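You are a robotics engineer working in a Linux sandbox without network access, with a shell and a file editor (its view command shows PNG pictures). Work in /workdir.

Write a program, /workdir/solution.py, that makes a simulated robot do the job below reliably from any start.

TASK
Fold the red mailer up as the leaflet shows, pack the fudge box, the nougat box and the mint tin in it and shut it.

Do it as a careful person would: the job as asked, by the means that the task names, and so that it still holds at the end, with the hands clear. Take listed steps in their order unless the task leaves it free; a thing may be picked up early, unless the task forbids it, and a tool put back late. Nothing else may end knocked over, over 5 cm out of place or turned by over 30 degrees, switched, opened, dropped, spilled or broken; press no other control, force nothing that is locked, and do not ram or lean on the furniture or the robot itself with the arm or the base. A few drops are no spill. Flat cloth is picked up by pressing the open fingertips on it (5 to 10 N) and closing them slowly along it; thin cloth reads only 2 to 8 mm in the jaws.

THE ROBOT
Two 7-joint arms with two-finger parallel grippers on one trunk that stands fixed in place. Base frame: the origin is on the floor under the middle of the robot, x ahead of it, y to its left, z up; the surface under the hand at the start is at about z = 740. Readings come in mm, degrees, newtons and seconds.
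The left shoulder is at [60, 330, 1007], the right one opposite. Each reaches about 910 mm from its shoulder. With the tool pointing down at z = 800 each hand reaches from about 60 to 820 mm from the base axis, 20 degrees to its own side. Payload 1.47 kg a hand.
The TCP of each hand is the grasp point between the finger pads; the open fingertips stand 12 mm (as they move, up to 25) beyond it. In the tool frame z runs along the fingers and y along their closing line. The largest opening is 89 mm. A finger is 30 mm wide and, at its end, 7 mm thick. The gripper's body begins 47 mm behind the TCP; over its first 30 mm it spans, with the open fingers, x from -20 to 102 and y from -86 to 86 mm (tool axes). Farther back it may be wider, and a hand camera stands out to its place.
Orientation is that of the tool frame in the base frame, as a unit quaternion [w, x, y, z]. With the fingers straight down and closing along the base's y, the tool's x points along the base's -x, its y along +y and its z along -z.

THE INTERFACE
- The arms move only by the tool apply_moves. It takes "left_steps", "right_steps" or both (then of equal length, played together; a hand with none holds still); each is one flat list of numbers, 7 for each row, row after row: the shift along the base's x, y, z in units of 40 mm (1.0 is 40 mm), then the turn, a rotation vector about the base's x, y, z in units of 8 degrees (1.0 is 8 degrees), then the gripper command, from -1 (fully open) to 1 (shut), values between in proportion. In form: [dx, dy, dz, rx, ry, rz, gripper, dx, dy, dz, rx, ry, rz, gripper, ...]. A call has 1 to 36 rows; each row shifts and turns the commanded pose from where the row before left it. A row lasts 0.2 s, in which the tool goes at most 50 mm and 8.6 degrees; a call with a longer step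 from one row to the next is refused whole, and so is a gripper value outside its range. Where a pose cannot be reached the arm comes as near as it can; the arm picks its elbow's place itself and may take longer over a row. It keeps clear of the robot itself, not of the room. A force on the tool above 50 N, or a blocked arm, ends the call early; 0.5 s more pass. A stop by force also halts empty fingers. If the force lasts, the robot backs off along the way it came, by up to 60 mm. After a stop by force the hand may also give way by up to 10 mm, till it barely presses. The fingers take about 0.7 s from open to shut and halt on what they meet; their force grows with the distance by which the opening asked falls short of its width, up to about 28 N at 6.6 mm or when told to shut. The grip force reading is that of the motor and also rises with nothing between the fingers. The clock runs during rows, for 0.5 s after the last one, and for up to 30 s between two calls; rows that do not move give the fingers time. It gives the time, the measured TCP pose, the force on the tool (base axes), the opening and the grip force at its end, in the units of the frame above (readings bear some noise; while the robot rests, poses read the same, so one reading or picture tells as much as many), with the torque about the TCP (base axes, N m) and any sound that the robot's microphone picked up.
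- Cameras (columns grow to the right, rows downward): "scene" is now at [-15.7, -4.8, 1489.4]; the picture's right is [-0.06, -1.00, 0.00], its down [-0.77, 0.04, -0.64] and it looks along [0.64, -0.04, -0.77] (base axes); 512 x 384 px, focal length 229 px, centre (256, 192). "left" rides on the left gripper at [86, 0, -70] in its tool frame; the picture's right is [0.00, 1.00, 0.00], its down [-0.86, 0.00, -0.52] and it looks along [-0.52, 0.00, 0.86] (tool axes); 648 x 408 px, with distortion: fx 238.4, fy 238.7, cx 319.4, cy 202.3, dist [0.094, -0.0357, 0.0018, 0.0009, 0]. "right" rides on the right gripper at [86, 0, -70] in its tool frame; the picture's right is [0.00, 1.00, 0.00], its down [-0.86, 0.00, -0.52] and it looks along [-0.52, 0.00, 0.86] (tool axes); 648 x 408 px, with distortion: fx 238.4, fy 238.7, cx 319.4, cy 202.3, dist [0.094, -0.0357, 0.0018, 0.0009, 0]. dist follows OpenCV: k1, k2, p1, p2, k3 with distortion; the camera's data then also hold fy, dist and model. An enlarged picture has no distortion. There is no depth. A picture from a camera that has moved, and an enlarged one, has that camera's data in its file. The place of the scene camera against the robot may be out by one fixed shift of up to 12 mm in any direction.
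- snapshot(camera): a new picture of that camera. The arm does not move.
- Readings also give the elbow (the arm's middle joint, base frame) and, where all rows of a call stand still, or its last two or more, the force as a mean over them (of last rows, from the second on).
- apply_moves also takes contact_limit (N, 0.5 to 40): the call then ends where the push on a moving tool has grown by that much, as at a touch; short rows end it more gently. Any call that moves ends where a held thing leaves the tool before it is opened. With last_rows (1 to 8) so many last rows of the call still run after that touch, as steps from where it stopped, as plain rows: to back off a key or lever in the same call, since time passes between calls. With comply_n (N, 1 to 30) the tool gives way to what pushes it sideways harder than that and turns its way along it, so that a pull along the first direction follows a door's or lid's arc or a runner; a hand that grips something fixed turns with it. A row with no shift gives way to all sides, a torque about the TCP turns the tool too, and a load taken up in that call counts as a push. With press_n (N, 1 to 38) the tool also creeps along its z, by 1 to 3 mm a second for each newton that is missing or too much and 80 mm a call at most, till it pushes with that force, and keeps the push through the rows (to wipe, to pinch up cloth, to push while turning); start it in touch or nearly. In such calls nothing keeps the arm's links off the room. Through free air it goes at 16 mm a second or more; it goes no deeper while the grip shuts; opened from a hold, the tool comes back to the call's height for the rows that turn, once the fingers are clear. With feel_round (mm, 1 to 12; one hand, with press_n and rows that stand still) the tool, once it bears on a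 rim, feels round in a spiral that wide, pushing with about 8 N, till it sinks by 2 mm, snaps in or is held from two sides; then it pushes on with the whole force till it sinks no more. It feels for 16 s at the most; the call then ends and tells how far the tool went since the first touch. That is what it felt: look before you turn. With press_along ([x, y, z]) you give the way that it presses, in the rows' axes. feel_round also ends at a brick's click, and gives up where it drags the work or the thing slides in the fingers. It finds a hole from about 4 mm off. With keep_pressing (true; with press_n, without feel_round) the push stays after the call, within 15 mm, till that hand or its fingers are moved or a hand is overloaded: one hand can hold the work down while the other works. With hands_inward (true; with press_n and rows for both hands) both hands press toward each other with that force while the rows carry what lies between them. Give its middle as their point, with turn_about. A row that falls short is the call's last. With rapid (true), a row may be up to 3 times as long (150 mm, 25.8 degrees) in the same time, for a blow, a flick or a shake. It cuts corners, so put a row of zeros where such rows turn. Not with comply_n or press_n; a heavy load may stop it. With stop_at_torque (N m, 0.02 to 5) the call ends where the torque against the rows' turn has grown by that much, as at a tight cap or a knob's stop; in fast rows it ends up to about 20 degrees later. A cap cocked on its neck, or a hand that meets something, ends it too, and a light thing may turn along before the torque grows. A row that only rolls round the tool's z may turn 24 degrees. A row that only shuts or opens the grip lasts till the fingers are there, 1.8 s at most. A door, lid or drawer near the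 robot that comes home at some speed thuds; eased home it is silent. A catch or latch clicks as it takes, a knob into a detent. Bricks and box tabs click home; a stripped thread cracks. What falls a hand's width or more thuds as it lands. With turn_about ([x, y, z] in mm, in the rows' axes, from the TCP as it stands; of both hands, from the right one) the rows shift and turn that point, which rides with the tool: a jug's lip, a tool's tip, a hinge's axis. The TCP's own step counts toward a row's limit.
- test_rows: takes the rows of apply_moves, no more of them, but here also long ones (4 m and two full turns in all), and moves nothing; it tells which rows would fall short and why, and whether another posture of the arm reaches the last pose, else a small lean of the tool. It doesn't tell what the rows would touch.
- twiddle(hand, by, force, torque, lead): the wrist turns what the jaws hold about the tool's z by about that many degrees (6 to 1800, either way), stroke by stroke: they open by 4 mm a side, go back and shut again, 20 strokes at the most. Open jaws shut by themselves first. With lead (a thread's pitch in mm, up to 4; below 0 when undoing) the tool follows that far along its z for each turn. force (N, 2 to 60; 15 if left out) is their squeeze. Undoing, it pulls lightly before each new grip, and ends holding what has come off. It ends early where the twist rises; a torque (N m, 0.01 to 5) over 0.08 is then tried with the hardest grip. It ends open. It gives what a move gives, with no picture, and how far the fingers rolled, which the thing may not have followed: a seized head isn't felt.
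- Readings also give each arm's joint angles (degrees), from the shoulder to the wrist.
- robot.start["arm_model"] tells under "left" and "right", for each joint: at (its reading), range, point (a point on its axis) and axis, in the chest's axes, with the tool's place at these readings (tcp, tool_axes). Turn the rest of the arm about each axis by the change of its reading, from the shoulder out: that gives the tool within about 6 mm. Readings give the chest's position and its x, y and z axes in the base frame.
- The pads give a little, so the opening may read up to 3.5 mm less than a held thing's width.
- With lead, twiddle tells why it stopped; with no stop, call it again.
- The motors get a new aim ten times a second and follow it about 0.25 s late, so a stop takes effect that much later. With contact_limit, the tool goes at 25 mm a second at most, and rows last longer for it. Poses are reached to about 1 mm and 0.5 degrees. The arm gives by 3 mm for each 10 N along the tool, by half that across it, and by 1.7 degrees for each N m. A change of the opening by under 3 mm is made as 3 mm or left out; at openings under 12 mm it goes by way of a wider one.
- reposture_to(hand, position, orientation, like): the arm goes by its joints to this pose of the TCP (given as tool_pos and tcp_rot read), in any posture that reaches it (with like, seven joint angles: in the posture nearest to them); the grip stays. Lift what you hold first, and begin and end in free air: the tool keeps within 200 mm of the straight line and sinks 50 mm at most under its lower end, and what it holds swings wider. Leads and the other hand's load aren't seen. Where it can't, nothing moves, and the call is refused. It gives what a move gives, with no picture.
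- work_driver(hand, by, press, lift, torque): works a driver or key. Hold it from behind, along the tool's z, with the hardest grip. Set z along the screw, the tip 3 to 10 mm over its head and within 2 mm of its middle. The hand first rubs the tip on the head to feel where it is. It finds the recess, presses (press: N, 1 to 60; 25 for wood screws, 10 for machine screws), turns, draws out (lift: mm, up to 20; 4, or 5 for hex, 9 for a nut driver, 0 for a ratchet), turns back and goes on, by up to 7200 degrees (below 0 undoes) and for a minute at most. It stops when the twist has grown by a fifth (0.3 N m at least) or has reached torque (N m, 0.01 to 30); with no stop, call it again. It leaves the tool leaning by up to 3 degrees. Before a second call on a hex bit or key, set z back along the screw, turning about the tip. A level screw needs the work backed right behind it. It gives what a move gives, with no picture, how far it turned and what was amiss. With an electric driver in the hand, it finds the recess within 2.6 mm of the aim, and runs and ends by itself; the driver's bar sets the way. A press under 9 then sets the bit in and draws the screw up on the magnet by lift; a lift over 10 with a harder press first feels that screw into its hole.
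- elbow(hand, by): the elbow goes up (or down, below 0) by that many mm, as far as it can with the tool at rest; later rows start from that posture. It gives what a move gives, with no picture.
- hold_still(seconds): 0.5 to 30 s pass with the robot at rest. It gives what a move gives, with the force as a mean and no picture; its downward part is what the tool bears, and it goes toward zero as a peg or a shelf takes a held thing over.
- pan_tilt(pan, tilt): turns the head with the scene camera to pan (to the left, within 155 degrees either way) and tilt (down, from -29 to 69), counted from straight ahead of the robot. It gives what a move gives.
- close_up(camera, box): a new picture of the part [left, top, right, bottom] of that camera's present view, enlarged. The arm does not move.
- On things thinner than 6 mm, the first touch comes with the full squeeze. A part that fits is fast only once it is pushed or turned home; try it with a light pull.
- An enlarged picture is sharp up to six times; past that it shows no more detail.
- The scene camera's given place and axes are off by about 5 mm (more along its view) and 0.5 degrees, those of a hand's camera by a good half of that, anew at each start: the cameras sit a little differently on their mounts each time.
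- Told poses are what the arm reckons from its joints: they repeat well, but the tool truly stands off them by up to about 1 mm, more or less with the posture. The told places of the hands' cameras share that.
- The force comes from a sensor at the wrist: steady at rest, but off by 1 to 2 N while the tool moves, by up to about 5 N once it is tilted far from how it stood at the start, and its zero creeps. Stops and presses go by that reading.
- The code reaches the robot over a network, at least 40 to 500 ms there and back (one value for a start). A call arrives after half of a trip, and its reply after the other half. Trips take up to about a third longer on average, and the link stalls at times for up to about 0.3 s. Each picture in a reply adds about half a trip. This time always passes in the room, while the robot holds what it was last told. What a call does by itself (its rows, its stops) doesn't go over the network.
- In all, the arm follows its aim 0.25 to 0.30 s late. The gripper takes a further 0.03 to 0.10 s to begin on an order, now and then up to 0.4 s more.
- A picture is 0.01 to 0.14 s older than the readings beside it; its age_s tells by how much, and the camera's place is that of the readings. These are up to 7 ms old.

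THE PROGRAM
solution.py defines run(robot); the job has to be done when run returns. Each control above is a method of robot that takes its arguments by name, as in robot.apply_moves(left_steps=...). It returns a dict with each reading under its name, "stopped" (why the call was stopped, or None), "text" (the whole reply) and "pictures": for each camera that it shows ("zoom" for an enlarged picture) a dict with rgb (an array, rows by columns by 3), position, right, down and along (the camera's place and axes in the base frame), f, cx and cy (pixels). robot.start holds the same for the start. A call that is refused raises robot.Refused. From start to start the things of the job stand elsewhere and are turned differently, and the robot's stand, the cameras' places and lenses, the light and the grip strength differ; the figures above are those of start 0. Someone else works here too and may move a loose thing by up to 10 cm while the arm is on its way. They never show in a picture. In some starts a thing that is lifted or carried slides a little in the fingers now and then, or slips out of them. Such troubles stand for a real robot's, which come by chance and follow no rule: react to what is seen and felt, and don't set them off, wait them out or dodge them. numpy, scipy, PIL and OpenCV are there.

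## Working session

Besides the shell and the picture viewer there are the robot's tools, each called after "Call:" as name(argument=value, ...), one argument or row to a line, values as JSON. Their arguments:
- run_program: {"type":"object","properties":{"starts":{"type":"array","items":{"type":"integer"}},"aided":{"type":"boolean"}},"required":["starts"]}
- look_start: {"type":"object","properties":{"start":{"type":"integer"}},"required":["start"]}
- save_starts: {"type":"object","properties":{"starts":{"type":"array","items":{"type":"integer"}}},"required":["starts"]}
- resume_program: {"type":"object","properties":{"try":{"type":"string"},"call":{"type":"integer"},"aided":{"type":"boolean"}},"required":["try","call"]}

Start 0 reads:
clock: 0.0
left_tool_pos: [458.6, 61.9, 1008.7]
left_tcp_rot: [0.0, -0.001, 1.0, 0.0]
left_ft_force: [0.0, 0.0, 0.0]
left_moment: [0.0, 0.0, 0.0]
left_opening: 88.9
left_grasp_force: 0.1
left_joint angles: [29.0, 0.7, 5.0, 109.3, -0.1, 70.0, -145.9]
left_elbow: [107.1, 299.0, 1299.0]
right_tool_pos: [405.8, -222.6, 1071.2]
right_tcp_rot: [0.001, -0.001, 1.0, 0.0]
right_ft_force: [0.0, 0.0, 0.0]
right_moment: [0.0, 0.0, 0.0]
right_opening: 88.9
right_grasp_force: 0.0
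right_joint angles: [77.7, -35.6, -44.1, 120.9, -24.1, 86.6, -139.3]
right_elbow: [66.2, -475.0, 1267.2]
chest position: [0.1, 0.1, 1007.0]
chest axes: [[1.0, -0.0004, 0.0], [0.0004, 1.0, 0.0], [0.0, 0.0, 1.0]]
head pan, tilt: [-3.2, 50.5]
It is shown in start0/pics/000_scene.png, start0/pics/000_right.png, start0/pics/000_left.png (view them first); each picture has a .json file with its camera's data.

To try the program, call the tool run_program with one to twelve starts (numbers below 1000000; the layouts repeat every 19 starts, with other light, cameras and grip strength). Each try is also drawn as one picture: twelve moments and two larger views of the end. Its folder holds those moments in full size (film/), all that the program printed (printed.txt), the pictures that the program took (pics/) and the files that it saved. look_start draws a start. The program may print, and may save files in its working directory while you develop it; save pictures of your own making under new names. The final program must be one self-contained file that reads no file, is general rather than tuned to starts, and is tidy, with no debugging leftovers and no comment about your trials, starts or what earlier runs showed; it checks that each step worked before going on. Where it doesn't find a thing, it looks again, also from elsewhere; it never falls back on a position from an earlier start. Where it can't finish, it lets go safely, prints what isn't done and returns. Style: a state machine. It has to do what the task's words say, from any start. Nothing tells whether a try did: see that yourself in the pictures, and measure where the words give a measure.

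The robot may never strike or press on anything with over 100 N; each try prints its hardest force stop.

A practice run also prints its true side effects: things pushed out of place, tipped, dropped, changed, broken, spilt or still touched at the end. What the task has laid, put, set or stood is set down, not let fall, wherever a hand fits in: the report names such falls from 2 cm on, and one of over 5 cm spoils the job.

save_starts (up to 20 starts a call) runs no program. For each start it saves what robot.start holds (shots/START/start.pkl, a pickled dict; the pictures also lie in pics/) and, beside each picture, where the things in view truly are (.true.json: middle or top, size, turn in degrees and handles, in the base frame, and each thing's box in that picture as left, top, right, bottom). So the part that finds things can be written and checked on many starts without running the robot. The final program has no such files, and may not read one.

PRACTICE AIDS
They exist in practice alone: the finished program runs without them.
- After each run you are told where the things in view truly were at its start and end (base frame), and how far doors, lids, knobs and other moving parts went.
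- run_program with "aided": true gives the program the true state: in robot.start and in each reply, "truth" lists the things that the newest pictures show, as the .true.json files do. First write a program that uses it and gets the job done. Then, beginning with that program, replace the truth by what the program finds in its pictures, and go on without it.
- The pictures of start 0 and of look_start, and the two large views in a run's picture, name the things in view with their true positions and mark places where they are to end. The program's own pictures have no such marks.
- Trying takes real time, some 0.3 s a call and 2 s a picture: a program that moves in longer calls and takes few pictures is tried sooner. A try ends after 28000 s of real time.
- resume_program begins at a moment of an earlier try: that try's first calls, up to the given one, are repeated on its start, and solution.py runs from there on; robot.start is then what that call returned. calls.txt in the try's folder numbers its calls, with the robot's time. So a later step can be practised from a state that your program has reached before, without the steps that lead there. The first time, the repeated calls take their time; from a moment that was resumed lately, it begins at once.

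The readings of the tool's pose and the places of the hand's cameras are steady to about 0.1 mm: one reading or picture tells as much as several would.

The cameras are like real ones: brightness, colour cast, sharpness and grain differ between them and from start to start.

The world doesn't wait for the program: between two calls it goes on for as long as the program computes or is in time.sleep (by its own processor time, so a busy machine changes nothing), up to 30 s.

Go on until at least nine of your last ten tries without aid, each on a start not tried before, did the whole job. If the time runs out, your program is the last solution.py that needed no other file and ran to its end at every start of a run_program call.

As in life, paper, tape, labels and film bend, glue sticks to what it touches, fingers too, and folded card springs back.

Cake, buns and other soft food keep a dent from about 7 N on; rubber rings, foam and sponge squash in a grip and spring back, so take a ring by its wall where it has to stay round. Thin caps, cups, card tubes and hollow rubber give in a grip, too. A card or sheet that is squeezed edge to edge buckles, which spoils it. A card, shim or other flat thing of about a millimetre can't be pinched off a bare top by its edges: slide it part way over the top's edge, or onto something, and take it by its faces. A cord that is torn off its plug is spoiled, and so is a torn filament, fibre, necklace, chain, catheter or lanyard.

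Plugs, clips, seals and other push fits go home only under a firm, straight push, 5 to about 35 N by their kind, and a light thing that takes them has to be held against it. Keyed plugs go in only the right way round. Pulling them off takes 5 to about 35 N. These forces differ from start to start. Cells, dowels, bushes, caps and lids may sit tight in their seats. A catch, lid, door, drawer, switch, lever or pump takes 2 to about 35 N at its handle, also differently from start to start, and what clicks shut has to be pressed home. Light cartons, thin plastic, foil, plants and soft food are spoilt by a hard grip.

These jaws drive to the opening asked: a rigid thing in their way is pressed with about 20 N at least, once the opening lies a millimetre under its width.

```bash
cd /workdir; ls -laR . | head -50; cat start0/pics/*.json; nproc; free -g; python3 -c "import cv2, scipy, numpy; print(cv2.__version__, scipy.__version__, numpy.__version__)"; pip list 2>/dev/null
```

```text
.:
total 16
drwxr-xr-x  4 agent agent 4096 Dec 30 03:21 .
drwxr-xr-x 22 root  root  4096 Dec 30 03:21 ..
drwxr-xr-x  2 agent agent 4096 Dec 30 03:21 pics
drwxr-xr-x  3 agent agent 4096 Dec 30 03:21 start0

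./pics:
total 8
drwxr-xr-x 2 agent agent 4096 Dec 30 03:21 .
drwxr-xr-x 4 agent agent 4096 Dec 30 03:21 ..

./start0:
total 12
drwxr-xr-x 3 agent agent 4096 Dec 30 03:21 .
drwxr-xr-x 4 agent agent 4096 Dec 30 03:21 ..
drwxr-xr-x 2 agent agent 4096 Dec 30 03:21 pics

./start0/pics:
total 992
drwxr-xr-x 2 agent agent   4096 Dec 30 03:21 .
drwxr-xr-x 3 agent agent   4096 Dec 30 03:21 ..
-rw-r--r-- 1 agent agent    270 Jan  1  1970 000_left.json
-rw-r--r-- 1 agent agent 350700 Jan  1  1970 000_left.png
-rw-r--r-- 1 agent agent    272 Jan  1  1970 000_right.json
-rw-r--r-- 1 agent agent 339059 Jan  1  1970 000_right.png
-rw-r--r-- 1 agent agent    195 Jan  1  1970 000_scene.json
-rw-r--r-- 1 agent agent 300539 Jan  1  1970 000_scene.png
{"position": [371.4, 60.9, 1079.1], "right": [-0.0016, 1.0, -0.0001], "down": [0.8563, 0.0014, 0.5166], "along": [0.5166, 0.0007, -0.8563], "f": 238.4, "cx": 319.4, "cy": 202.3, "fy": 238.7, "dist": [0.094, -0.0357, 0.0018, 0.0009, 0], "model": "radial", "age_s": 0.035}{"position": [319.4, -222.8, 1140.4], "right": [-0.002, 1.0, -0.0013], "down": [0.8552, 0.0025, 0.5184], "along": [0.5184, -0.0001, -0.8552], "f": 238.4, "cx": 319.4, "cy": 202.3, "fy": 238.7, "dist": [0.094, -0.0357, 0.0018, 0.0009, 0], "model": "radial", "age_s": 0.043}{"position": [-15.7, -4.8, 1489.4], "right": [-0.0557, -0.9984, 0.0], "down": [-0.7704, 0.043, -0.6361], "along": [0.6351, -0.0354, -0.7716], "f": 228.6, "cx": 256.0, "cy": 192.0, "age_s": 0.039}2
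               total        used        free      shared  buff/cache   available
Mem:               3           0           3           0           0           3
Swap:              0           0           0
4.12.0 1.16.1 2.3.5
```

View /workdir/start0/pics/000_scene.png

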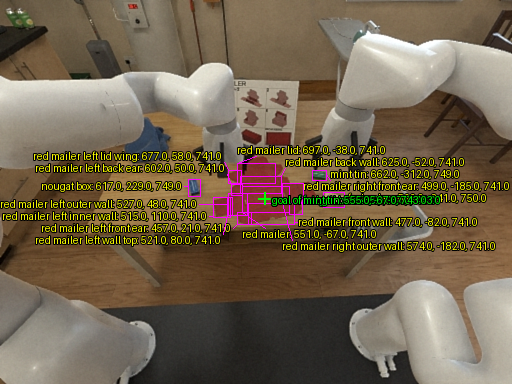

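View /workdir/start0/pics/000_right.png

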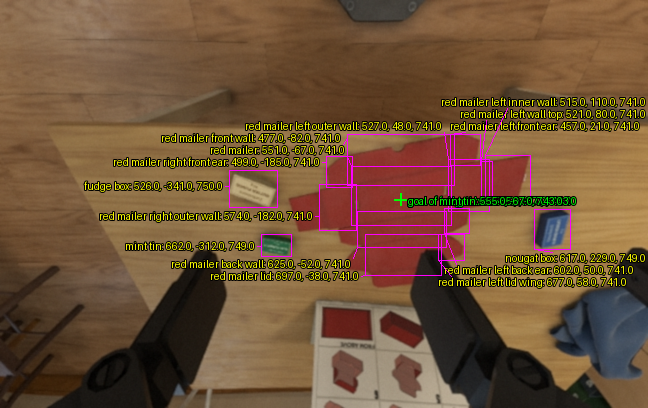

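View /workdir/start0/pics/000_left.png

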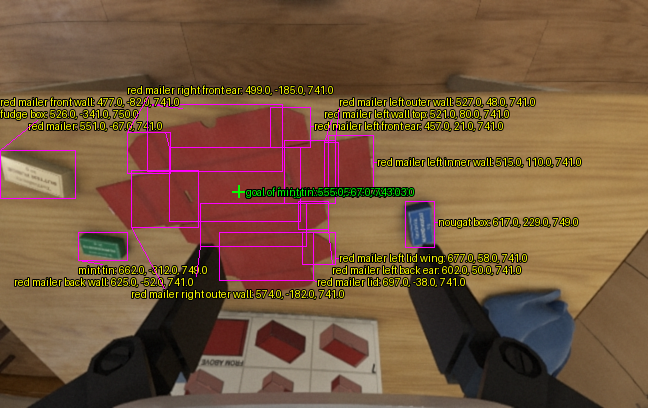

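Call:
save_starts(
  starts=[0,1,2,3,4,5,6,7,8,9,10,11,12,13,14,15,16,17,18],
)

```text
shots/0: start.pkl, pics/000_scene.true.json, pics/000_right.true.json, pics/000_left.true.json
shots/1: start.pkl, pics/000_scene.true.json, pics/000_right.true.json, pics/000_left.true.json
shots/2: start.pkl, pics/000_scene.true.json, pics/000_right.true.json, pics/000_left.true.json
shots/3: start.pkl, pics/000_scene.true.json, pics/000_right.true.json, pics/000_left.true.json
shots/4: start.pkl, pics/000_scene.true.json, pics/000_right.true.json, pics/000_left.true.json
shots/5: start.pkl, pics/000_scene.true.json, pics/000_right.true.json, pics/000_left.true.json
shots/6: start.pkl, pics/000_scene.true.json, pics/000_right.true.json, pics/000_left.true.json
shots/7: start.pkl, pics/000_scene.true.json, pics/000_right.true.json, pics/000_left.true.json
shots/8: start.pkl, pics/000_scene.true.json, pics/000_right.true.json, pics/000_left.true.json
shots/9: start.pkl, pics/000_scene.true.json, pics/000_right.true.json, pics/000_left.true.json
shots/10: start.pkl, pics/000_scene.true.json, pics/000_right.true.json, pics/000_left.true.json
shots/11: start.pkl, pics/000_scene.true.json, pics/000_right.true.json, pics/000_left.true.json
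shots/12: start.pkl, pics/000_scene.true.json, pics/000_right.true.json, pics/000_left.true.json
shots/13: start.pkl, pics/000_scene.true.json, pics/000_right.true.json, pics/000_left.true.json
shots/14: start.pkl, pics/000_scene.true.json, pics/000_right.true.json, pics/000_left.true.json
shots/15: start.pkl, pics/000_scene.true.json, pics/000_right.true.json, pics/000_left.true.json
shots/16: start.pkl, pics/000_scene.true.json, pics/000_right.true.json, pics/000_left.true.json
shots/17: start.pkl, pics/000_scene.true.json, pics/000_right.true.json, pics/000_left.true.json
shots/18: start.pkl, pics/000_scene.true.json, pics/000_right.true.json, pics/000_left.true.json
```

```bash
cd /workdir; ls -R shots | head -30; cat shots/0/pics/*scene.true.json; python3 -c "
import pickle
d=pickle.load(open('shots/0/start.pkl','rb'))
for k,v in d.items():
    if k!='pictures': print(k,':',v)
for k,v in d['pictures'].items(): print(k,{a:b for a,b in v.items() if a!='rgb'})
"
```

```text
shots:
0
1
10
11
12
13
14
15
16
17
18
2
3
4
5
6
7
8
9

shots/0:
pics
start.pkl

shots/0/pics:
000_left.json
000_left.png
000_left.true.json
000_right.json
{"time_s": 0.0, "things": [{"name": "red mailer", "centre": [551.0, -67.0, 741.0], "size": [176.0, 93.0, 3.0], "yaw": -79.0, "tilt": 0, "foot_top_z": [740.0, 743.0], "box": [242, 186, 289, 212]}, {"name": "fudge box", "centre": [526.0, -341.0, 750.0], "size": [74.0, 40.0, 20.0], "yaw": -114.0, "tilt": 0, "foot_top_z": [740.0, 760.0], "box": [323, 192, 344, 207]}, {"name": "red mailer inside", "top": [555.0, -67.0, 743.0], "size": [132.0, 66.0], "yaw": -79.0}, {"name": "nougat box", "centre": [617.0, 229.0, 749.0], "size": [76.0, 36.0, 19.0], "yaw": -164.0, "tilt": 0, "foot_top_z": [740.0, 759.0], "box": [188, 179, 200, 196]}, {"name": "mint tin",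 "centre": [662.0, -312.0, 749.0], "size": [60.0, 40.0, 18.0], "yaw": -104.0, "tilt": 0, "foot_top_z": [740.0, 758.0], "box": [312, 170, 326, 180]}, {"name": "red mailer left front ear", "centre": [457.0, 21.0, 741.0], "handles": [[458.0, 36.0, 741.0]], "moves": "turns", "axis": [0.98, 0.2, 0.0], "pivot": [459.0, 1.0, 741.0], "now": -0.0, "shut_open": [90.0, 0.0], "box": [237, 212, 251, 224]}, {"name": "red mailer left wall top", "centre": [521.0, 80.0, 741.0], "moves": "turns", "axis": [0.98, 0.2, 0.0], "pivot": [522.0, 76.0, 741.0], "now": -0.0, "shut_open": [90.0, 0.0], "box": [227, 197, 232, 215]}, {"name": "red mailer left outer wall", "centre": [527.0, 48.0, 741.0], "moves": "turns", "axis": [0.98, 0.2, 0.0], "pivot": [533.0, 19.0, 741.0], "now": -0.0, "shut_open": [90.0, 0.0], "box": [228, 193, 247, 215]}, {"name": "red mailer left inner wall", "centre": [515.0, 110.0, 741.0], "handles": [[510.0, 131.0, 741.0]], "moves": "turns", "axis": [0.98, 0.2, 0.0], "pivot": [520.0, 83.0, 741.0], "now": -0.0, "shut_open": [90.0, 0.0], "box": [213, 197, 230, 217]}, {"name": "red mailer left back ear", "centre": [602.0, 50.0, 741.0], "handles": [[596.0, 64.0, 741.0]], "moves": "turns", "axis": [0.98, 0.2, 0.0], "pivot": [608.0, 31.0, 741.0], "now": 0.0, "shut_open": [90.0, 0.0], "box": [231, 184, 242, 195]}, {"name": "red mailer front wall", "centre": [477.0, -82.0, 741.0], "moves": "turns", "axis": [-0.2, 0.98, 0.0], "pivot": [505.0, -77.0, 741.0], "now": 0.0, "shut_open": [90.0, 0.0], "box": [248, 203, 294, 224]}, {"name": "red mailer back wall", "centre": [625.0, -52.0, 741.0], "moves": "turns", "axis": [0.2, -0.98, 0.0], "pivot": [596.0, -58.0, 741.0], "now": -0.0, "shut_open": [90.0, 0.0], "box": [240, 176, 281, 193]}, {"name": "red mailer right front ear", "centre": [499.0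, -185.0, 741.0], "handles": [[506.0, -198.0, 741.0]], "moves": "turns", "axis": [-0.98, -0.2, 0.0], "pivot": [493.0, -166.0, 741.0], "now": -0.0, "shut_open": [90.0, 0.0], "box": [289, 202, 302, 214]}, {"name": "red mailer left lid wing", "centre": [677.0, 58.0, 741.0], "handles": [[682.0, 80.0, 741.0]], "moves": "turns", "axis": [0.98, 0.2, 0.0], "pivot": [680.0, 38.0, 741.0], "now": 0.0, "shut_open": [90.0, 0.0], "box": [228, 170, 241, 183]}, {"name": "red mailer lid", "centre": [697.0, -38.0, 741.0], "moves": "turns", "axis": [0.2, -0.98, 0.0], "pivot": [653.0, -46.0, 741.0], "now": -0.0, "shut_open": [90.0, 0.0], "box": [237, 163, 275, 183]}, {"name": "red mailer right outer wall", "centre": [574.0, -182.0, 741.0], "moves": "turns", "axis": [-0.98, -0.2, 0.0], "pivot": [568.0, -154.0, 741.0], "now": -0.0, "shut_open": [90.0, 0.0], "box": [282, 183, 303, 203]}]}stopped : None
text : clock: 0.0
left_tool_pos: [458.6, 61.9, 1008.7]
left_tcp_rot: [0.0, -0.001, 1.0, 0.0]
left_ft_force: [0.0, 0.0, 0.0]
left_moment: [0.0, 0.0, 0.0]
left_opening: 88.9
left_grasp_force: 0.1
left_joint angles: [29.0, 0.7, 5.0, 109.3, -0.1, 70.0, -145.9]
left_elbow: [107.1, 299.0, 1299.0]
right_tool_pos: [405.8, -222.6, 1071.2]
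right_tcp_rot: [0.001, -0.001, 1.0, 0.0]
right_ft_force: [0.0, 0.0, 0.0]
right_moment: [0.0, 0.0, 0.0]
right_opening: 88.9
right_grasp_force: 0.0
right_joint angles: [77.7, -35.6, -44.1, 120.9, -24.1, 86.6, -139.3]
right_elbow: [66.2, -475.0, 1267.2]
chest position: [0.1, 0.1, 1007.0]
chest axes: [[1.0, -0.0004, 0.0], [0.0004, 1.0, 0.0], [0.0, 0.0, 1.0]]
head pan, tilt: [-3.2, 50.5]
clock : 0.0
left_tool_pos : [458.6, 61.9, 1008.7]
left_tcp_rot : [0.0, -0.001, 1.0, 0.0]
left_ft_force : [0.0, 0.0, 0.0]
left_moment : [0.0, 0.0, 0.0]
left_opening : 88.9
left_grasp_force : 0.1
left_joint angles : [29.0, 0.7, 5.0, 109.3, -0.1, 70.0, -145.9]
left_elbow : [107.1, 299.0, 1299.0]
right_tool_pos : [405.8, -222.6, 1071.2]
right_tcp_rot : [0.001, -0.001, 1.0, 0.0]
right_ft_force : [0.0, 0.0, 0.0]
right_moment : [0.0, 0.0, 0.0]
right_opening : 88.9
right_grasp_force : 0.0
right_joint angles : [77.7, -35.6, -44.1, 120.9, -24.1, 86.6, -139.3]
right_elbow : [66.2, -475.0, 1267.2]
chest position : [0.1, 0.1, 1007.0]
chest axes : [[1.0, -0.0004, 0.0], [0.0004, 1.0, 0.0], [0.0, 0.0, 1.0]]
head pan, tilt : [-3.2, 50.5]
arm_model : {'left': {'at': [29.01, 0.65, 4.97, 109.29, -0.1, 70.04, -145.88], 'range': [[-175.0, 175.0], [-116.0, 118.0], [-175.0, 175.0], [-3.0, 181.0], [-175.0, 175.0], [-95.0, 178.0], [-175.0, 175.0]], 'point': [[60.0, 330.0, 0.0], [60.0, 330.0, 0.0], [62.9, 328.4, 293.0], [106.4, 299.1, 292.4], [395.4, 104.3, 248.4], [395.4, 104.3, 248.4], [458.4, 61.9, 151.5]], 'axis': [[0.0, 0.0, -1.0], [0.4849, 0.8746, 0.0], [-0.0099, 0.0055, -0.9999], [0.5588, 0.8293, -0.001], [-0.7794, 0.5256, 0.341], [0.5593, 0.829, 0.0007], [-0.0007, -0.0004, 1.0]], 'slides': [False, False, False, False, False, False, False], 'tcp': [458.5, 61.9, 1.7], 'tool_axes': [[-1.0, -0.0019, -0.0007], [-0.0019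, 1.0, 0.0004], [0.0007, 0.0004, -1.0]]}, 'right': {'at': [77.65, -35.6, -44.14, 120.87, -24.08, 86.56, -139.27], 'range': [[-175.0, 175.0], [-116.0, 118.0], [-175.0, 175.0], [-3.0, 181.0], [-175.0, 175.0], [-95.0, 178.0], [-175.0, 175.0]], 'point': [[60.0, -330.0, 0.0], [60.0, -330.0, 0.0], [23.5, -496.6, 238.2], [65.8, -474.5, 260.2], [348.1, -271.9, 310.8], [348.1, -271.9, 310.8], [405.8, -222.2, 213.9]], 'axis': [[0.0, 0.0, 1.0], [-0.9769, 0.2138, 0.0], [-0.1245, -0.5687, 0.8131], [-0.58, 0.7066, 0.4054], [0.7549, 0.6532, -0.0586], [-0.6545, 0.7561, -0.0021], [0.0024, -0.0007, -1.0]], 'slides': [False, False, False, False, False, False, False], 'tcp': [406.1, -222.3, 64.1], 'tool_axes': [[-1.0, -0.0026, -0.0024], [-0.0026, 1.0, -0.0007], [0.0024, -0.0007, -1.0]]}}
scene {'position': array([ -15.7,   -4.8, 1489.4]), 'right': array([-0.0557, -0.9984,  0.    ]), 'down': array([-0.7704,  0.043 , -0.6361]), 'along': array([ 0.6351, -0.0354, -0.7716]), 'f': 228.6, 'cx': 256.0, 'cy': 192.0, 'age_s': 0.039}
right {'position': array([ 319.4, -222.8, 1140.4]), 'right': array([-0.002 ,  1.    , -0.0013]), 'down': array([0.8552, 0.0025, 0.5184]), 'along': array([ 5.184e-01, -1.000e-04, -8.552e-01]), 'f': 238.4, 'cx': 319.4, 'cy': 202.3, 'fy': 238.7, 'dist': array([ 0.094 , -0.0357,  0.0018,  0.0009,  0.    ]), 'model': 'radial', 'age_s': 0.043}
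left {'position': array([ 371.4,   60.9, 1079.1]), 'right': array([-1.6e-03,  1.0e+00, -1.0e-04]), 'down': array([0.8563, 0.0014, 0.5166]), 'along': array([ 5.166e-01,  7.000e-04, -8.563e-01]), 'f': 238.4, 'cx': 319.4, 'cy': 202.3, 'fy': 238.7, 'dist': array([ 0.094 , -0.0357,  0.0018,  0.0009,  0.    ]), 'model': 'radial', 'age_s': 0.035}
```

```bash
cd /workdir; cat > summ.py <<'E'
import json,glob,pickle
import numpy as np
for s in range(19):
    T={}
    for f in glob.glob(f'shots/{s}/pics/*.true.json'):
        for t in json.load(open(f))['things']: T[t['name']]=t
    print(s)
    for n,t in T.items():
        if 'moves' not in t: print('   ',n,t.get('centre',t.get('top')),t['size'],t['yaw'])
    d=pickle.load(open(f'shots/{s}/start.pkl','rb'))
    print('    ',d['left_tool_pos'],d['right_tool_pos'],d['chest position'],d['head pan, tilt'])
E
python3 summ.py
python3 -c "
from PIL import Image
W=Image.new('RGB',(512*4,384*5))
for s in range(19):
    W.paste(Image.open(f'shots/{s}/pics/000_scene.png'),((s%4)*512,(s//4)*384))
W.save('pics/all_scene.png')
"
```

```text
0
    red mailer [551.0, -67.0, 741.0] [176.0, 93.0, 3.0] -79.0
    fudge box [526.0, -341.0, 750.0] [74.0, 40.0, 20.0] -114.0
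    red mailer inside [555.0, -67.0, 743.0] [132.0, 66.0] -79.0
    nougat box [617.0, 229.0, 749.0] [76.0, 36.0, 19.0] -164.0
    mint tin [662.0, -312.0, 749.0] [60.0, 40.0, 18.0] -104.0
     [458.6, 61.9, 1008.7] [405.8, -222.6, 1071.2] [0.1, 0.1, 1007.0] [-3.2, 50.5]
1
    red mailer [399.0, 102.0, 741.0] [176.0, 93.0, 3.0] -100.0
    fudge box [413.0, -302.0, 750.0] [74.0, 40.0, 20.0] -68.0
    red mailer inside [402.0, 102.0, 743.0] [132.0, 66.0] -100.0
    nougat box [461.0, 348.0, 749.0] [76.0, 36.0, 19.0] 115.0
    mint tin [484.0, -297.0, 749.0] [60.0, 40.0, 18.0] -87.0
     [431.9, 165.6, 1007.0] [494.6, -234.4, 974.0] [0.1, -0.0, 1007.0] [2.3, 59.2]
2
    red mailer [613.0, 40.0, 741.0] [176.0, 93.0, 3.0] -122.0
    fudge box [615.0, -322.0, 750.0] [74.0, 40.0, 20.0] -95.0
    red mailer inside [617.0, 38.0, 743.0] [132.0, 66.0] -122.0
    nougat box [646.0, 319.0, 749.0] [76.0, 36.0, 19.0] -166.0
    mint tin [688.0, -303.0, 749.0] [60.0, 40.0, 18.0] -104.0
     [446.6, 122.7, 981.9] [339.3, -617.1, 1018.4] [-0.1, -0.0, 1007.0] [0.1, 49.9]
3
    red mailer [573.0, -34.0, 741.0] [176.0, 93.0, 3.0] -70.0
    fudge box [535.0, -343.0, 750.0] [74.0, 40.0, 20.0] -77.0
    red mailer inside [576.0, -32.0, 743.0] [132.0, 66.0] -70.0
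    nougat box [594.0, 241.0, 749.0] [76.0, 36.0, 19.0] 24.0
    mint tin [649.0, -315.0, 749.0] [60.0, 40.0, 18.0] -87.0
     [447.1, 119.0, 1047.3] [449.1, -331.6, 991.0] [-0.0, 0.1, 1006.9] [-3.9, 51.7]
4
    red mailer [467.0, -27.0, 741.0] [176.0, 93.0, 3.0] -93.0
    fudge box [488.0, -294.0, 750.0] [74.0, 40.0, 20.0] -120.0
    red mailer inside [471.0, -28.0, 743.0] [132.0, 66.0] -93.0
    nougat box [579.0, 291.0, 749.0] [76.0, 36.0, 19.0] 122.0
    mint tin [584.0, -289.0, 749.0] [60.0, 40.0, 18.0] -118.0
     [436.6, 152.7, 1020.2] [420.8, -193.1, 1038.0] [-0.1, -0.0, 1006.9] [5.9, 44.2]
5
    red mailer [591.0, -35.0, 741.0] [176.0, 93.0, 3.0] -94.0
    fudge box [580.0, -343.0, 750.0] [74.0, 40.0, 20.0] -88.0
    red mailer inside [595.0, -35.0, 743.0] [132.0, 66.0] -94.0
    nougat box [678.0, 312.0, 749.0] [76.0, 36.0, 19.0] -101.0
    mint tin [700.0, -335.0, 749.0] [60.0, 40.0, 18.0] -85.0
     [435.3, 157.4, 1014.2] [413.7, -207.4, 1047.6] [0.1, 0.2, 1007.0] [-1.5, 48.9]
6
    red mailer [401.0, 128.0, 741.0] [176.0, 93.0, 3.0] -112.0
    fudge box [401.0, -189.0, 750.0] [74.0, 40.0, 20.0] -92.0
    red mailer inside [405.0, 127.0, 743.0] [132.0, 66.0] -112.0
    nougat box [439.0, 406.0, 749.0] [76.0, 36.0, 19.0] -97.0
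    mint tin [473.0, -203.0, 749.0] [60.0, 40.0, 18.0] -75.0
     [415.1, 206.2, 1048.9] [386.2, -65.0, 1051.6] [0.1, 0.1, 1007.0] [8.4, 58.3]
7
    red mailer [529.0, 65.0, 741.0] [176.0, 93.0, 3.0] -79.0
    fudge box [484.0, -205.0, 750.0] [74.0, 40.0, 20.0] -111.0
    red mailer inside [533.0, 66.0, 743.0] [132.0, 66.0] -79.0
    nougat box [534.0, 370.0, 749.0] [76.0, 36.0, 19.0] 127.0
    mint tin [576.0, -227.0, 749.0] [60.0, 40.0, 18.0] -102.0
     [590.1, 293.2, 1006.4] [376.8, -105.8, 1069.3] [-0.1, -0.0, 1007.0] [10.4, 55.2]
8
    red mailer [439.0, 17.0, 741.0] [176.0, 93.0, 3.0] -86.0
    fudge box [455.0, -304.0, 750.0] [74.0, 40.0, 20.0] -104.0
    red mailer inside [443.0, 17.0, 743.0] [132.0, 66.0] -86.0
    nougat box [525.0, 245.0, 749.0] [76.0, 36.0, 19.0] -11.0
    mint tin [522.0, -293.0, 749.0] [60.0, 40.0, 18.0] -88.0
     [439.7, 145.2, 1041.9] [416.3, -262.9, 1064.7] [-0.1, -0.0, 1007.0] [-0.5, 56.3]
9
    red mailer [544.0, 131.0, 741.0] [176.0, 93.0, 3.0] -73.0
    fudge box [481.0, -186.0, 750.0] [74.0, 40.0, 20.0] -91.0
    red mailer inside [548.0, 132.0, 743.0] [132.0, 66.0] -73.0
    nougat box [580.0, 400.0, 749.0] [76.0, 36.0, 19.0] -35.0
    mint tin [604.0, -176.0, 749.0] [60.0, 40.0, 18.0] -75.0
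     [396.8, 238.6, 1051.6] [432.3, -165.7, 1020.0] [-0.0, -0.1, 1006.9] [2.5, 52.3]
10
    red mailer [569.0, 166.0, 741.0] [176.0, 93.0, 3.0] -64.0
    fudge box [525.0, -186.0, 750.0] [74.0, 40.0, 20.0] -83.0
    red mailer inside [573.0, 168.0, 743.0] [132.0, 66.0] -64.0
    nougat box [571.0, 409.0, 749.0] [76.0, 36.0, 19.0] -44.0
    mint tin [631.0, -201.0, 749.0] [60.0, 40.0, 18.0] -87.0
     [478.3, 238.1, 999.9] [445.8, -124.3, 1012.7] [0.1, 0.2, 1006.9] [13.4, 50.4]
11
    red mailer [409.0, 70.0, 741.0] [176.0, 93.0, 3.0] -67.0
    fudge box [411.0, -196.0, 750.0] [74.0, 40.0, 20.0] -106.0
    red mailer inside [413.0, 71.0, 743.0] [132.0, 66.0] -67.0
    nougat box [438.0, 388.0, 749.0] [76.0, 36.0, 19.0] 122.0
    mint tin [487.0, -202.0, 749.0] [60.0, 40.0, 18.0] -96.0
     [442.6, 282.7, 1067.0] [439.2, -147.4, 1052.8] [0.1, -0.1, 1006.9] [11.4, 58.5]
12
    red mailer [567.0, -141.0, 741.0] [176.0, 93.0, 3.0] -75.0
    fudge box [555.0, -413.0, 750.0] [74.0, 40.0, 20.0] -98.0
    red mailer inside [570.0, -140.0, 743.0] [132.0, 66.0] -75.0
    nougat box [607.0, 144.0, 749.0] [76.0, 36.0, 19.0] -82.0
    mint tin [623.0, -404.0, 749.0] [60.0, 40.0, 18.0] -103.0
     [457.8, 67.8, 996.9] [430.3, -407.3, 1050.2] [-0.0, 0.0, 1007.1] [-7.3, 51.0]
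13
    red mailer [495.0, 27.0, 741.0] [176.0, 93.0, 3.0] -122.0
    fudge box [528.0, -239.0, 750.0] [74.0, 40.0, 20.0] -83.0
    red mailer inside [498.0, 24.0, 743.0] [132.0, 66.0] -122.0
    nougat box [566.0, 282.0, 749.0] [76.0, 36.0, 19.0] -47.0
    mint tin [598.0, -278.0, 749.0] [60.0, 40.0, 18.0] -96.0
     [440.2, 143.8, 1066.8] [455.6, -223.0, 992.2] [0.0, -0.0, 1006.9] [-1.3, 43.9]
14
    red mailer [504.0, 36.0, 741.0] [176.0, 93.0, 3.0] -57.0
    fudge box [441.0, -323.0, 750.0] [74.0, 40.0, 20.0] -105.0
    red mailer inside [508.0, 38.0, 743.0] [132.0, 66.0] -57.0
    nougat box [512.0, 300.0, 749.0] [76.0, 36.0, 19.0] -103.0
    mint tin [557.0, -292.0, 749.0] [60.0, 40.0, 18.0] -65.0
     [447.2, 117.8, 1022.2] [397.3, -238.3, 1083.3] [0.0, -0.0, 1006.8] [-2.7, 54.6]
15
    red mailer [551.0, 105.0, 741.0] [176.0, 93.0, 3.0] -57.0
    fudge box [531.0, -244.0, 750.0] [74.0, 40.0, 20.0] -72.0
    red mailer inside [555.0, 107.0, 743.0] [132.0, 66.0] -57.0
    nougat box [610.0, 345.0, 749.0] [76.0, 36.0, 19.0] -167.0
    mint tin [626.0, -243.0, 749.0] [60.0, 40.0, 18.0] -71.0
     [425.0, 248.2, 1023.8] [443.3, -131.5, 982.3] [0.1, -0.1, 1007.0] [4.9, 52.1]
16
    red mailer [419.0, -51.0, 741.0] [176.0, 93.0, 3.0] -95.0
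    fudge box [474.0, -360.0, 750.0] [74.0, 40.0, 20.0] -75.0
    red mailer inside [423.0, -51.0, 743.0] [132.0, 66.0] -95.0
    nougat box [514.0, 213.0, 749.0] [76.0, 36.0, 19.0] 67.0
    mint tin [562.0, -366.0, 749.0] [60.0, 40.0, 18.0] -97.0
     [461.5, 33.0, 987.9] [363.1, -286.5, 1082.5] [0.0, -0.0, 1007.0] [-6.2, 55.0]
17
    red mailer [422.0, -78.0, 741.0] [176.0, 93.0, 3.0] -117.0
    fudge box [371.0, -323.0, 750.0] [74.0, 40.0, 20.0] -124.0
    red mailer inside [426.0, -80.0, 743.0] [132.0, 66.0] -117.0
    nougat box [479.0, 314.0, 749.0] [76.0, 36.0, 19.0] -9.0
    mint tin [464.0, -312.0, 749.0] [60.0, 40.0, 18.0] -68.0
     [388.1, 53.8, 1075.3] [510.3, -314.1, 972.4] [0.1, 0.2, 1006.8] [-7.2, 57.8]
18
    red mailer [518.0, 126.0, 741.0] [176.0, 93.0, 3.0] -64.0
    fudge box [493.0, -278.0, 750.0] [74.0, 40.0, 20.0] -96.0
    red mailer inside [522.0, 128.0, 743.0] [132.0, 66.0] -64.0
    nougat box [550.0, 365.0, 749.0] [76.0, 36.0, 19.0] 1.0
    mint tin [575.0, -260.0, 749.0] [60.0, 40.0, 18.0] -102.0
     [421.7, 191.1, 1016.6] [433.0, -163.5, 1016.4] [0.0, 0.1, 1007.1] [5.8, 53.4]
```

View /workdir/pics/all_scene.png

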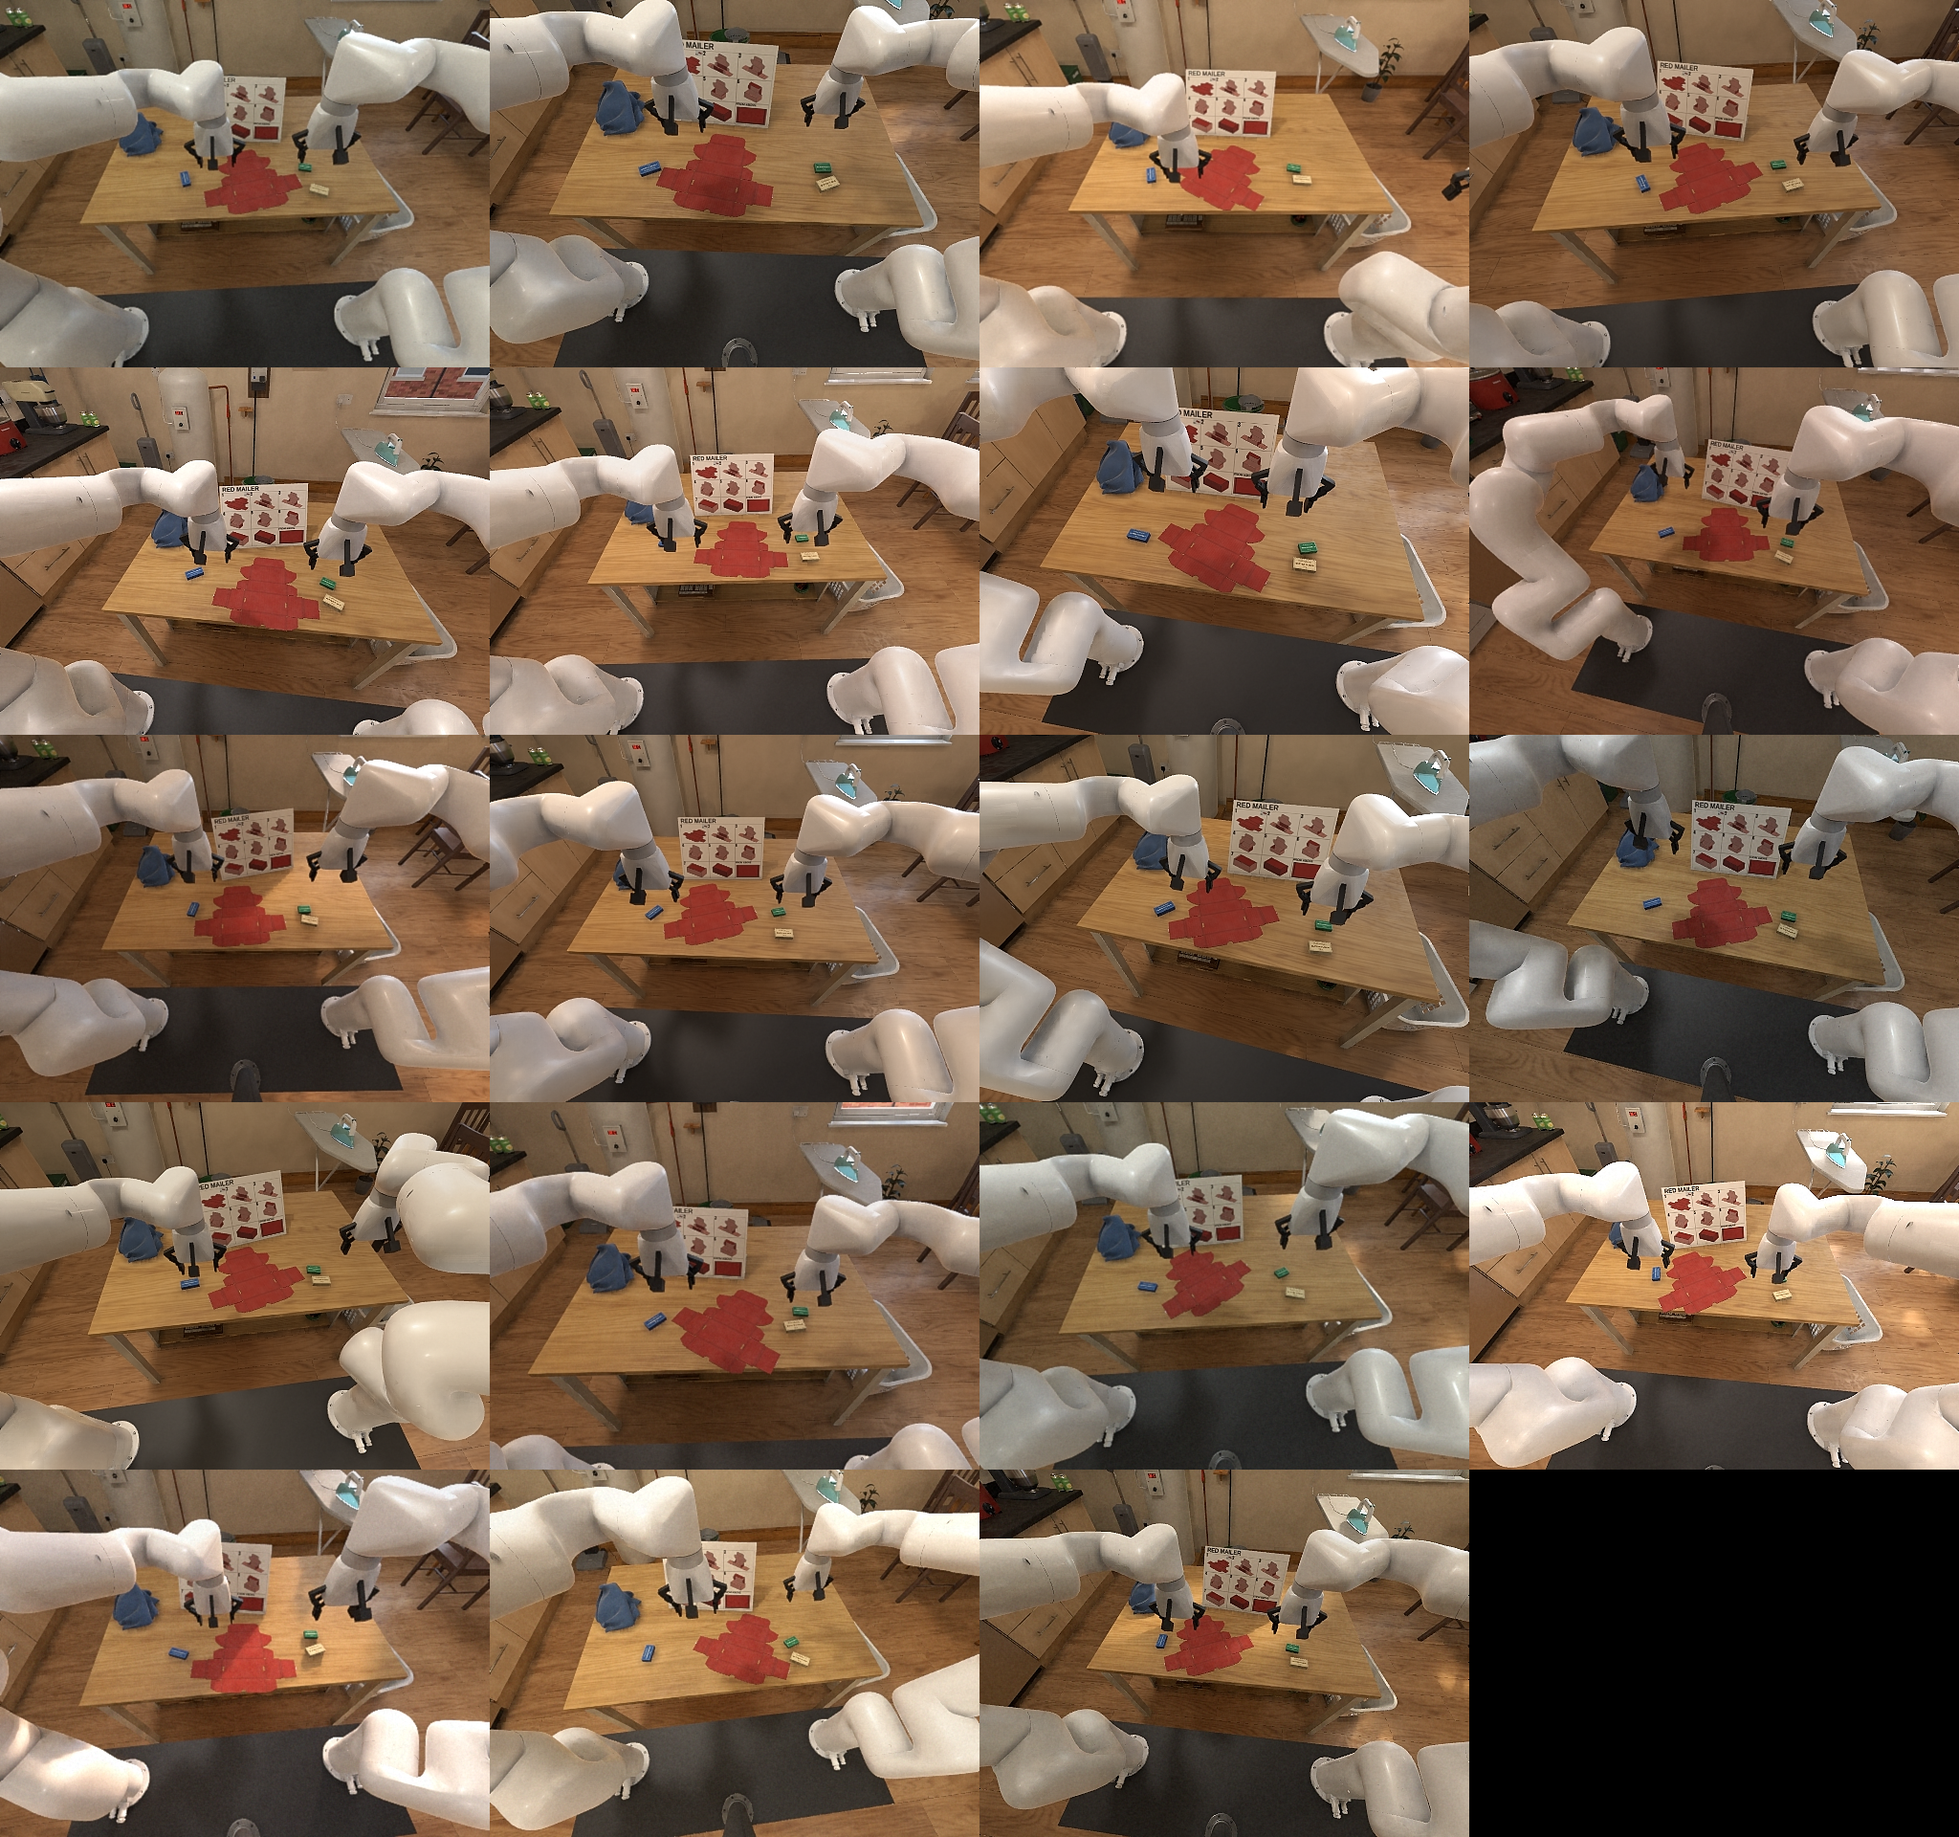

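```bash
cd /workdir; cat > solution.py <<'E'
def run(robot):
    r=robot.close_up(camera="scene", box=[200,80,305,160])
    print(r['text'])
    for b in ([205,85,255,125],[250,85,300,125],[205,115,255,155],[250,115,300,155],[200,150,320,230]):
        r=robot.close_up(camera="scene", box=b)
    print(r['pictures']['zoom']['rgb'].shape)
    print(r.keys())
    print(r.get('truth'))
    print(dir(robot))
E
```

```text
(no output)
```

Call:
run_program(
  starts=[5],
  aided=true,
)

```text
start 5: the program ran to its end; ended at 1 s after 6 calls; force stops 0; side effects: none; picture: runs/002_start5/film.png
truly, at the start (base frame, mm): red mailer middle [591.0, -35.0, 741.0], turned -94.0 degrees; fudge box middle [580.0, -343.0, 750.0], turned -88.0 degrees; red mailer inside top [595.0, -35.0, 743.0], turned -94.0 degrees; nougat box middle [678.0, 312.0, 749.0], turned -101.0 degrees; mint tin middle [700.0, -335.0, 749.0], turned -85.0 degrees; red mailer left front ear middle [525.0, 76.0, 741.0], turned to -0.0 degrees (shut 90.0, open 0.0); red mailer left inner wall middle [605.0, 146.0, 741.0], turned to -0.0 degrees (shut 90.0, open 0.0); red mailer left wall top middle [603.0, 115.0, 741.0], turned to -0.0 degrees (shut 90.0, open 0.0); red mailer left outer wall middle [600.0, 82.0, 741.0], turned to -0.0 degrees (shut 90.0, open 0.0); red mailer right front ear middle [509.0, -134.0, 741.0], turned to -0.0 degrees (shut 90.0, open 0.0); red mailer front wall middle [516.0, -29.0, 741.0], turned to 0.0 degrees (shut 90.0, open 0.0); red mailer right inner wall middle [577.0, -216.0, 741.0], turned to -0.0 degrees (shut 90.0, open 0.0); red mailer right wall top middle [579.0, -184.0, 741.0], turned to -0.0 degrees (shut 90.0, open 0.0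); red mailer right outer wall middle [582.0, -152.0, 741.0], turned to -0.0 degrees (shut 90.0, open 0.0); red mailer left back ear middle [673.0, 64.0, 741.0], turned to 0.0 degrees (shut 90.0, open 0.0); red mailer right back ear middle [656.0, -145.0, 741.0], turned to 0.0 degrees (shut 90.0, open 0.0)
truly, at the end (base frame, mm): red mailer middle [591.0, -35.0, 741.0], turned -94.0 degrees; fudge box middle [580.0, -343.0, 750.0], turned -88.0 degrees; red mailer inside top [595.0, -35.0, 743.0], turned -94.0 degrees; nougat box middle [678.0, 312.0, 749.0], turned -101.0 degrees; mint tin middle [700.0, -335.0, 749.0], turned -85.0 degrees; red mailer left front ear middle [525.0, 76.0, 741.0], turned to -0.0 degrees (shut 90.0, open 0.0); red mailer left inner wall middle [605.0, 146.0, 741.0], turned to -0.0 degrees (shut 90.0, open 0.0); red mailer left wall top middle [603.0, 115.0, 741.0], turned to -0.0 degrees (shut 90.0, open 0.0); red mailer left outer wall middle [600.0, 82.0, 741.0], turned to -0.0 degrees (shut 90.0, open 0.0); red mailer right front ear middle [509.0, -134.0, 741.0], turned to -0.0 degrees (shut 90.0, open 0.0); red mailer front wall middle [516.0, -29.0, 741.0], turned to 0.0 degrees (shut 90.0, open 0.0); red mailer right inner wall middle [577.0, -216.0, 741.0], turned to -0.0 degrees (shut 90.0, open 0.0); red mailer right wall top middle [579.0, -184.0, 741.0], turned to -0.0 degrees (shut 90.0, open 0.0); red mailer right outer wall middle [582.0, -152.0, 741.0], turned to -0.0 degrees (shut 90.0, open 0.0); red mailer left back ear middle [673.0, 64.0, 741.0], turned to 0.0 degrees (shut 90.0, open 0.0); red mailer right back ear middle [656.0, -145.0, 741.0], turned to 0.0 degrees (shut 90.0, open 0.0)
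truly, parts that move: red mailer left front ear turns from 90 (shut) to 0 (open) degrees: -0 at the start, -0 to -0 on the way, -0 at the end; red mailer left inner wall turns from 90 (shut) to 0 (open) degrees: -0 at the start, -0 to -0 on the way, -0 at the end; red mailer left wall top turns from 90 (shut) to 0 (open) degrees: -0 at the start, -0 to -0 on the way, -0 at the end; red mailer left outer wall turns from 90 (shut) to 0 (open) degrees: -0 at the start, -0 to -0 on the way, -0 at the end; red mailer right front ear turns from 90 (shut) to 0 (open) degrees: -0 at the start, -0 to -0 on the way, -0 at the end; red mailer front wall turns from 90 (shut) to 0 (open) degrees: 0 at the start, 0 to 0 on the way, 0 at the end; red mailer right inner wall turns from 90 (shut) to 0 (open) degrees: -0 at the start, -0 to -0 on the way, -0 at the end; red mailer right wall top turns from 90 (shut) to 0 (open) degrees: -0 at the start, -0 to -0 on the way, -0 at the end
eft inner wall', 'centre': [605.0, 146.0, 741.0], 'handles': [[607.0, 167.0, 741.0]], 'moves': 'turns', 'axis': [1.0, -0.08, 0.0], 'pivot': [603.0, 118.0, 741.0], 'now': -0.0, 'shut_open': [90.0, 0.0]}, {'name': 'red mailer left wall top', 'centre': [603.0, 115.0, 741.0], 'moves': 'turns', 'axis': [1.0, -0.08, 0.0], 'pivot': [602.0, 111.0, 741.0], 'now': -0.0, 'shut_open': [90.0, 0.0]}, {'name': 'red mailer left outer wall', 'centre': [600.0, 82.0, 741.0], 'moves': 'turns', 'axis': [1.0, -0.08, 0.0], 'pivot': [598.0, 53.0, 741.0], 'now': -0.0, 'shut_open': [90.0, 0.0]}, {'name': 'red mailer right front ear', 'centre': [509.0, -134.0, 741.0], 'handles': [[512.0, -148.0, 741.0]], 'moves': 'turns', 'axis': [-1.0, 0.08, 0.0], 'pivot': [508.0, -113.0, 741.0], 'now': -0.0, 'shut_open': [90.0, 0.0]}, {'name':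 'red mailer front wall', 'centre': [516.0, -29.0, 741.0], 'moves': 'turns', 'axis': [0.08, 1.0, 0.0], 'pivot': [544.0, -31.0, 741.0], 'now': 0.0, 'shut_open': [90.0, 0.0]}, {'name': 'red mailer right inner wall', 'centre': [577.0, -216.0, 741.0], 'handles': [[575.0, -236.0, 741.0]], 'moves': 'turns', 'axis': [-1.0, 0.08, 0.0], 'pivot': [579.0, -187.0, 741.0], 'now': -0.0, 'shut_open': [90.0, 0.0]}, {'name': 'red mailer right wall top', 'centre': [579.0, -184.0, 741.0], 'moves': 'turns', 'axis': [-1.0, 0.08, 0.0], 'pivot': [579.0, -181.0, 741.0], 'now': -0.0, 'shut_open': [90.0, 0.0]}, {'name': 'red mailer right outer wall', 'centre': [582.0, -152.0, 741.0], 'moves': 'turns', 'axis': [-1.0, 0.08, 0.0], 'pivot': [584.0, -123.0, 741.0], 'now': -0.0, 'shut_open': [90.0, 0.0]}, {'name': 'red mailer left back ear', 'centre': [673.0, 64.0, 741.0], 'handles': [[670.0, 79.0, 741.0]], 'moves': 'turns', 'axis': [1.0, -0.08, 0.0], 'pivot': [673.0, 44.0, 741.0], 'now': 0.0, 'shut_open': [90.0, 0.0]}, {'name': 'red mailer right back ear', 'centre': [656.0, -145.0, 741.0], 'handles': [[652.0, -159.0, 741.0]], 'moves': 'turns', 'axis': [-1.0, 0.08, 0.0], 'pivot': [660.0, -125.0, 741.0], 'now': 0.0, 'shut_open': [90.0, 0.0]}]
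['Refused', '__class__', '__delattr__', '__dict__', '__dir__', '__doc__', '__eq__', '__firstlineno__', '__format__', '__ge__', '__getattr__', '__getattribute__', '__getstate__', '__gt__', '__hash__', '__init__', '__init_subclass__', '__le__', '__lt__', '__module__', '__ne__', '__new__', '__reduce__', '__reduce_ex__', '__repr__', '__setattr__', '__sizeof__', '__static_attributes__', '__str__', '__subclasshook__', '__weakref__', '_answer', '_n', 'start']
```

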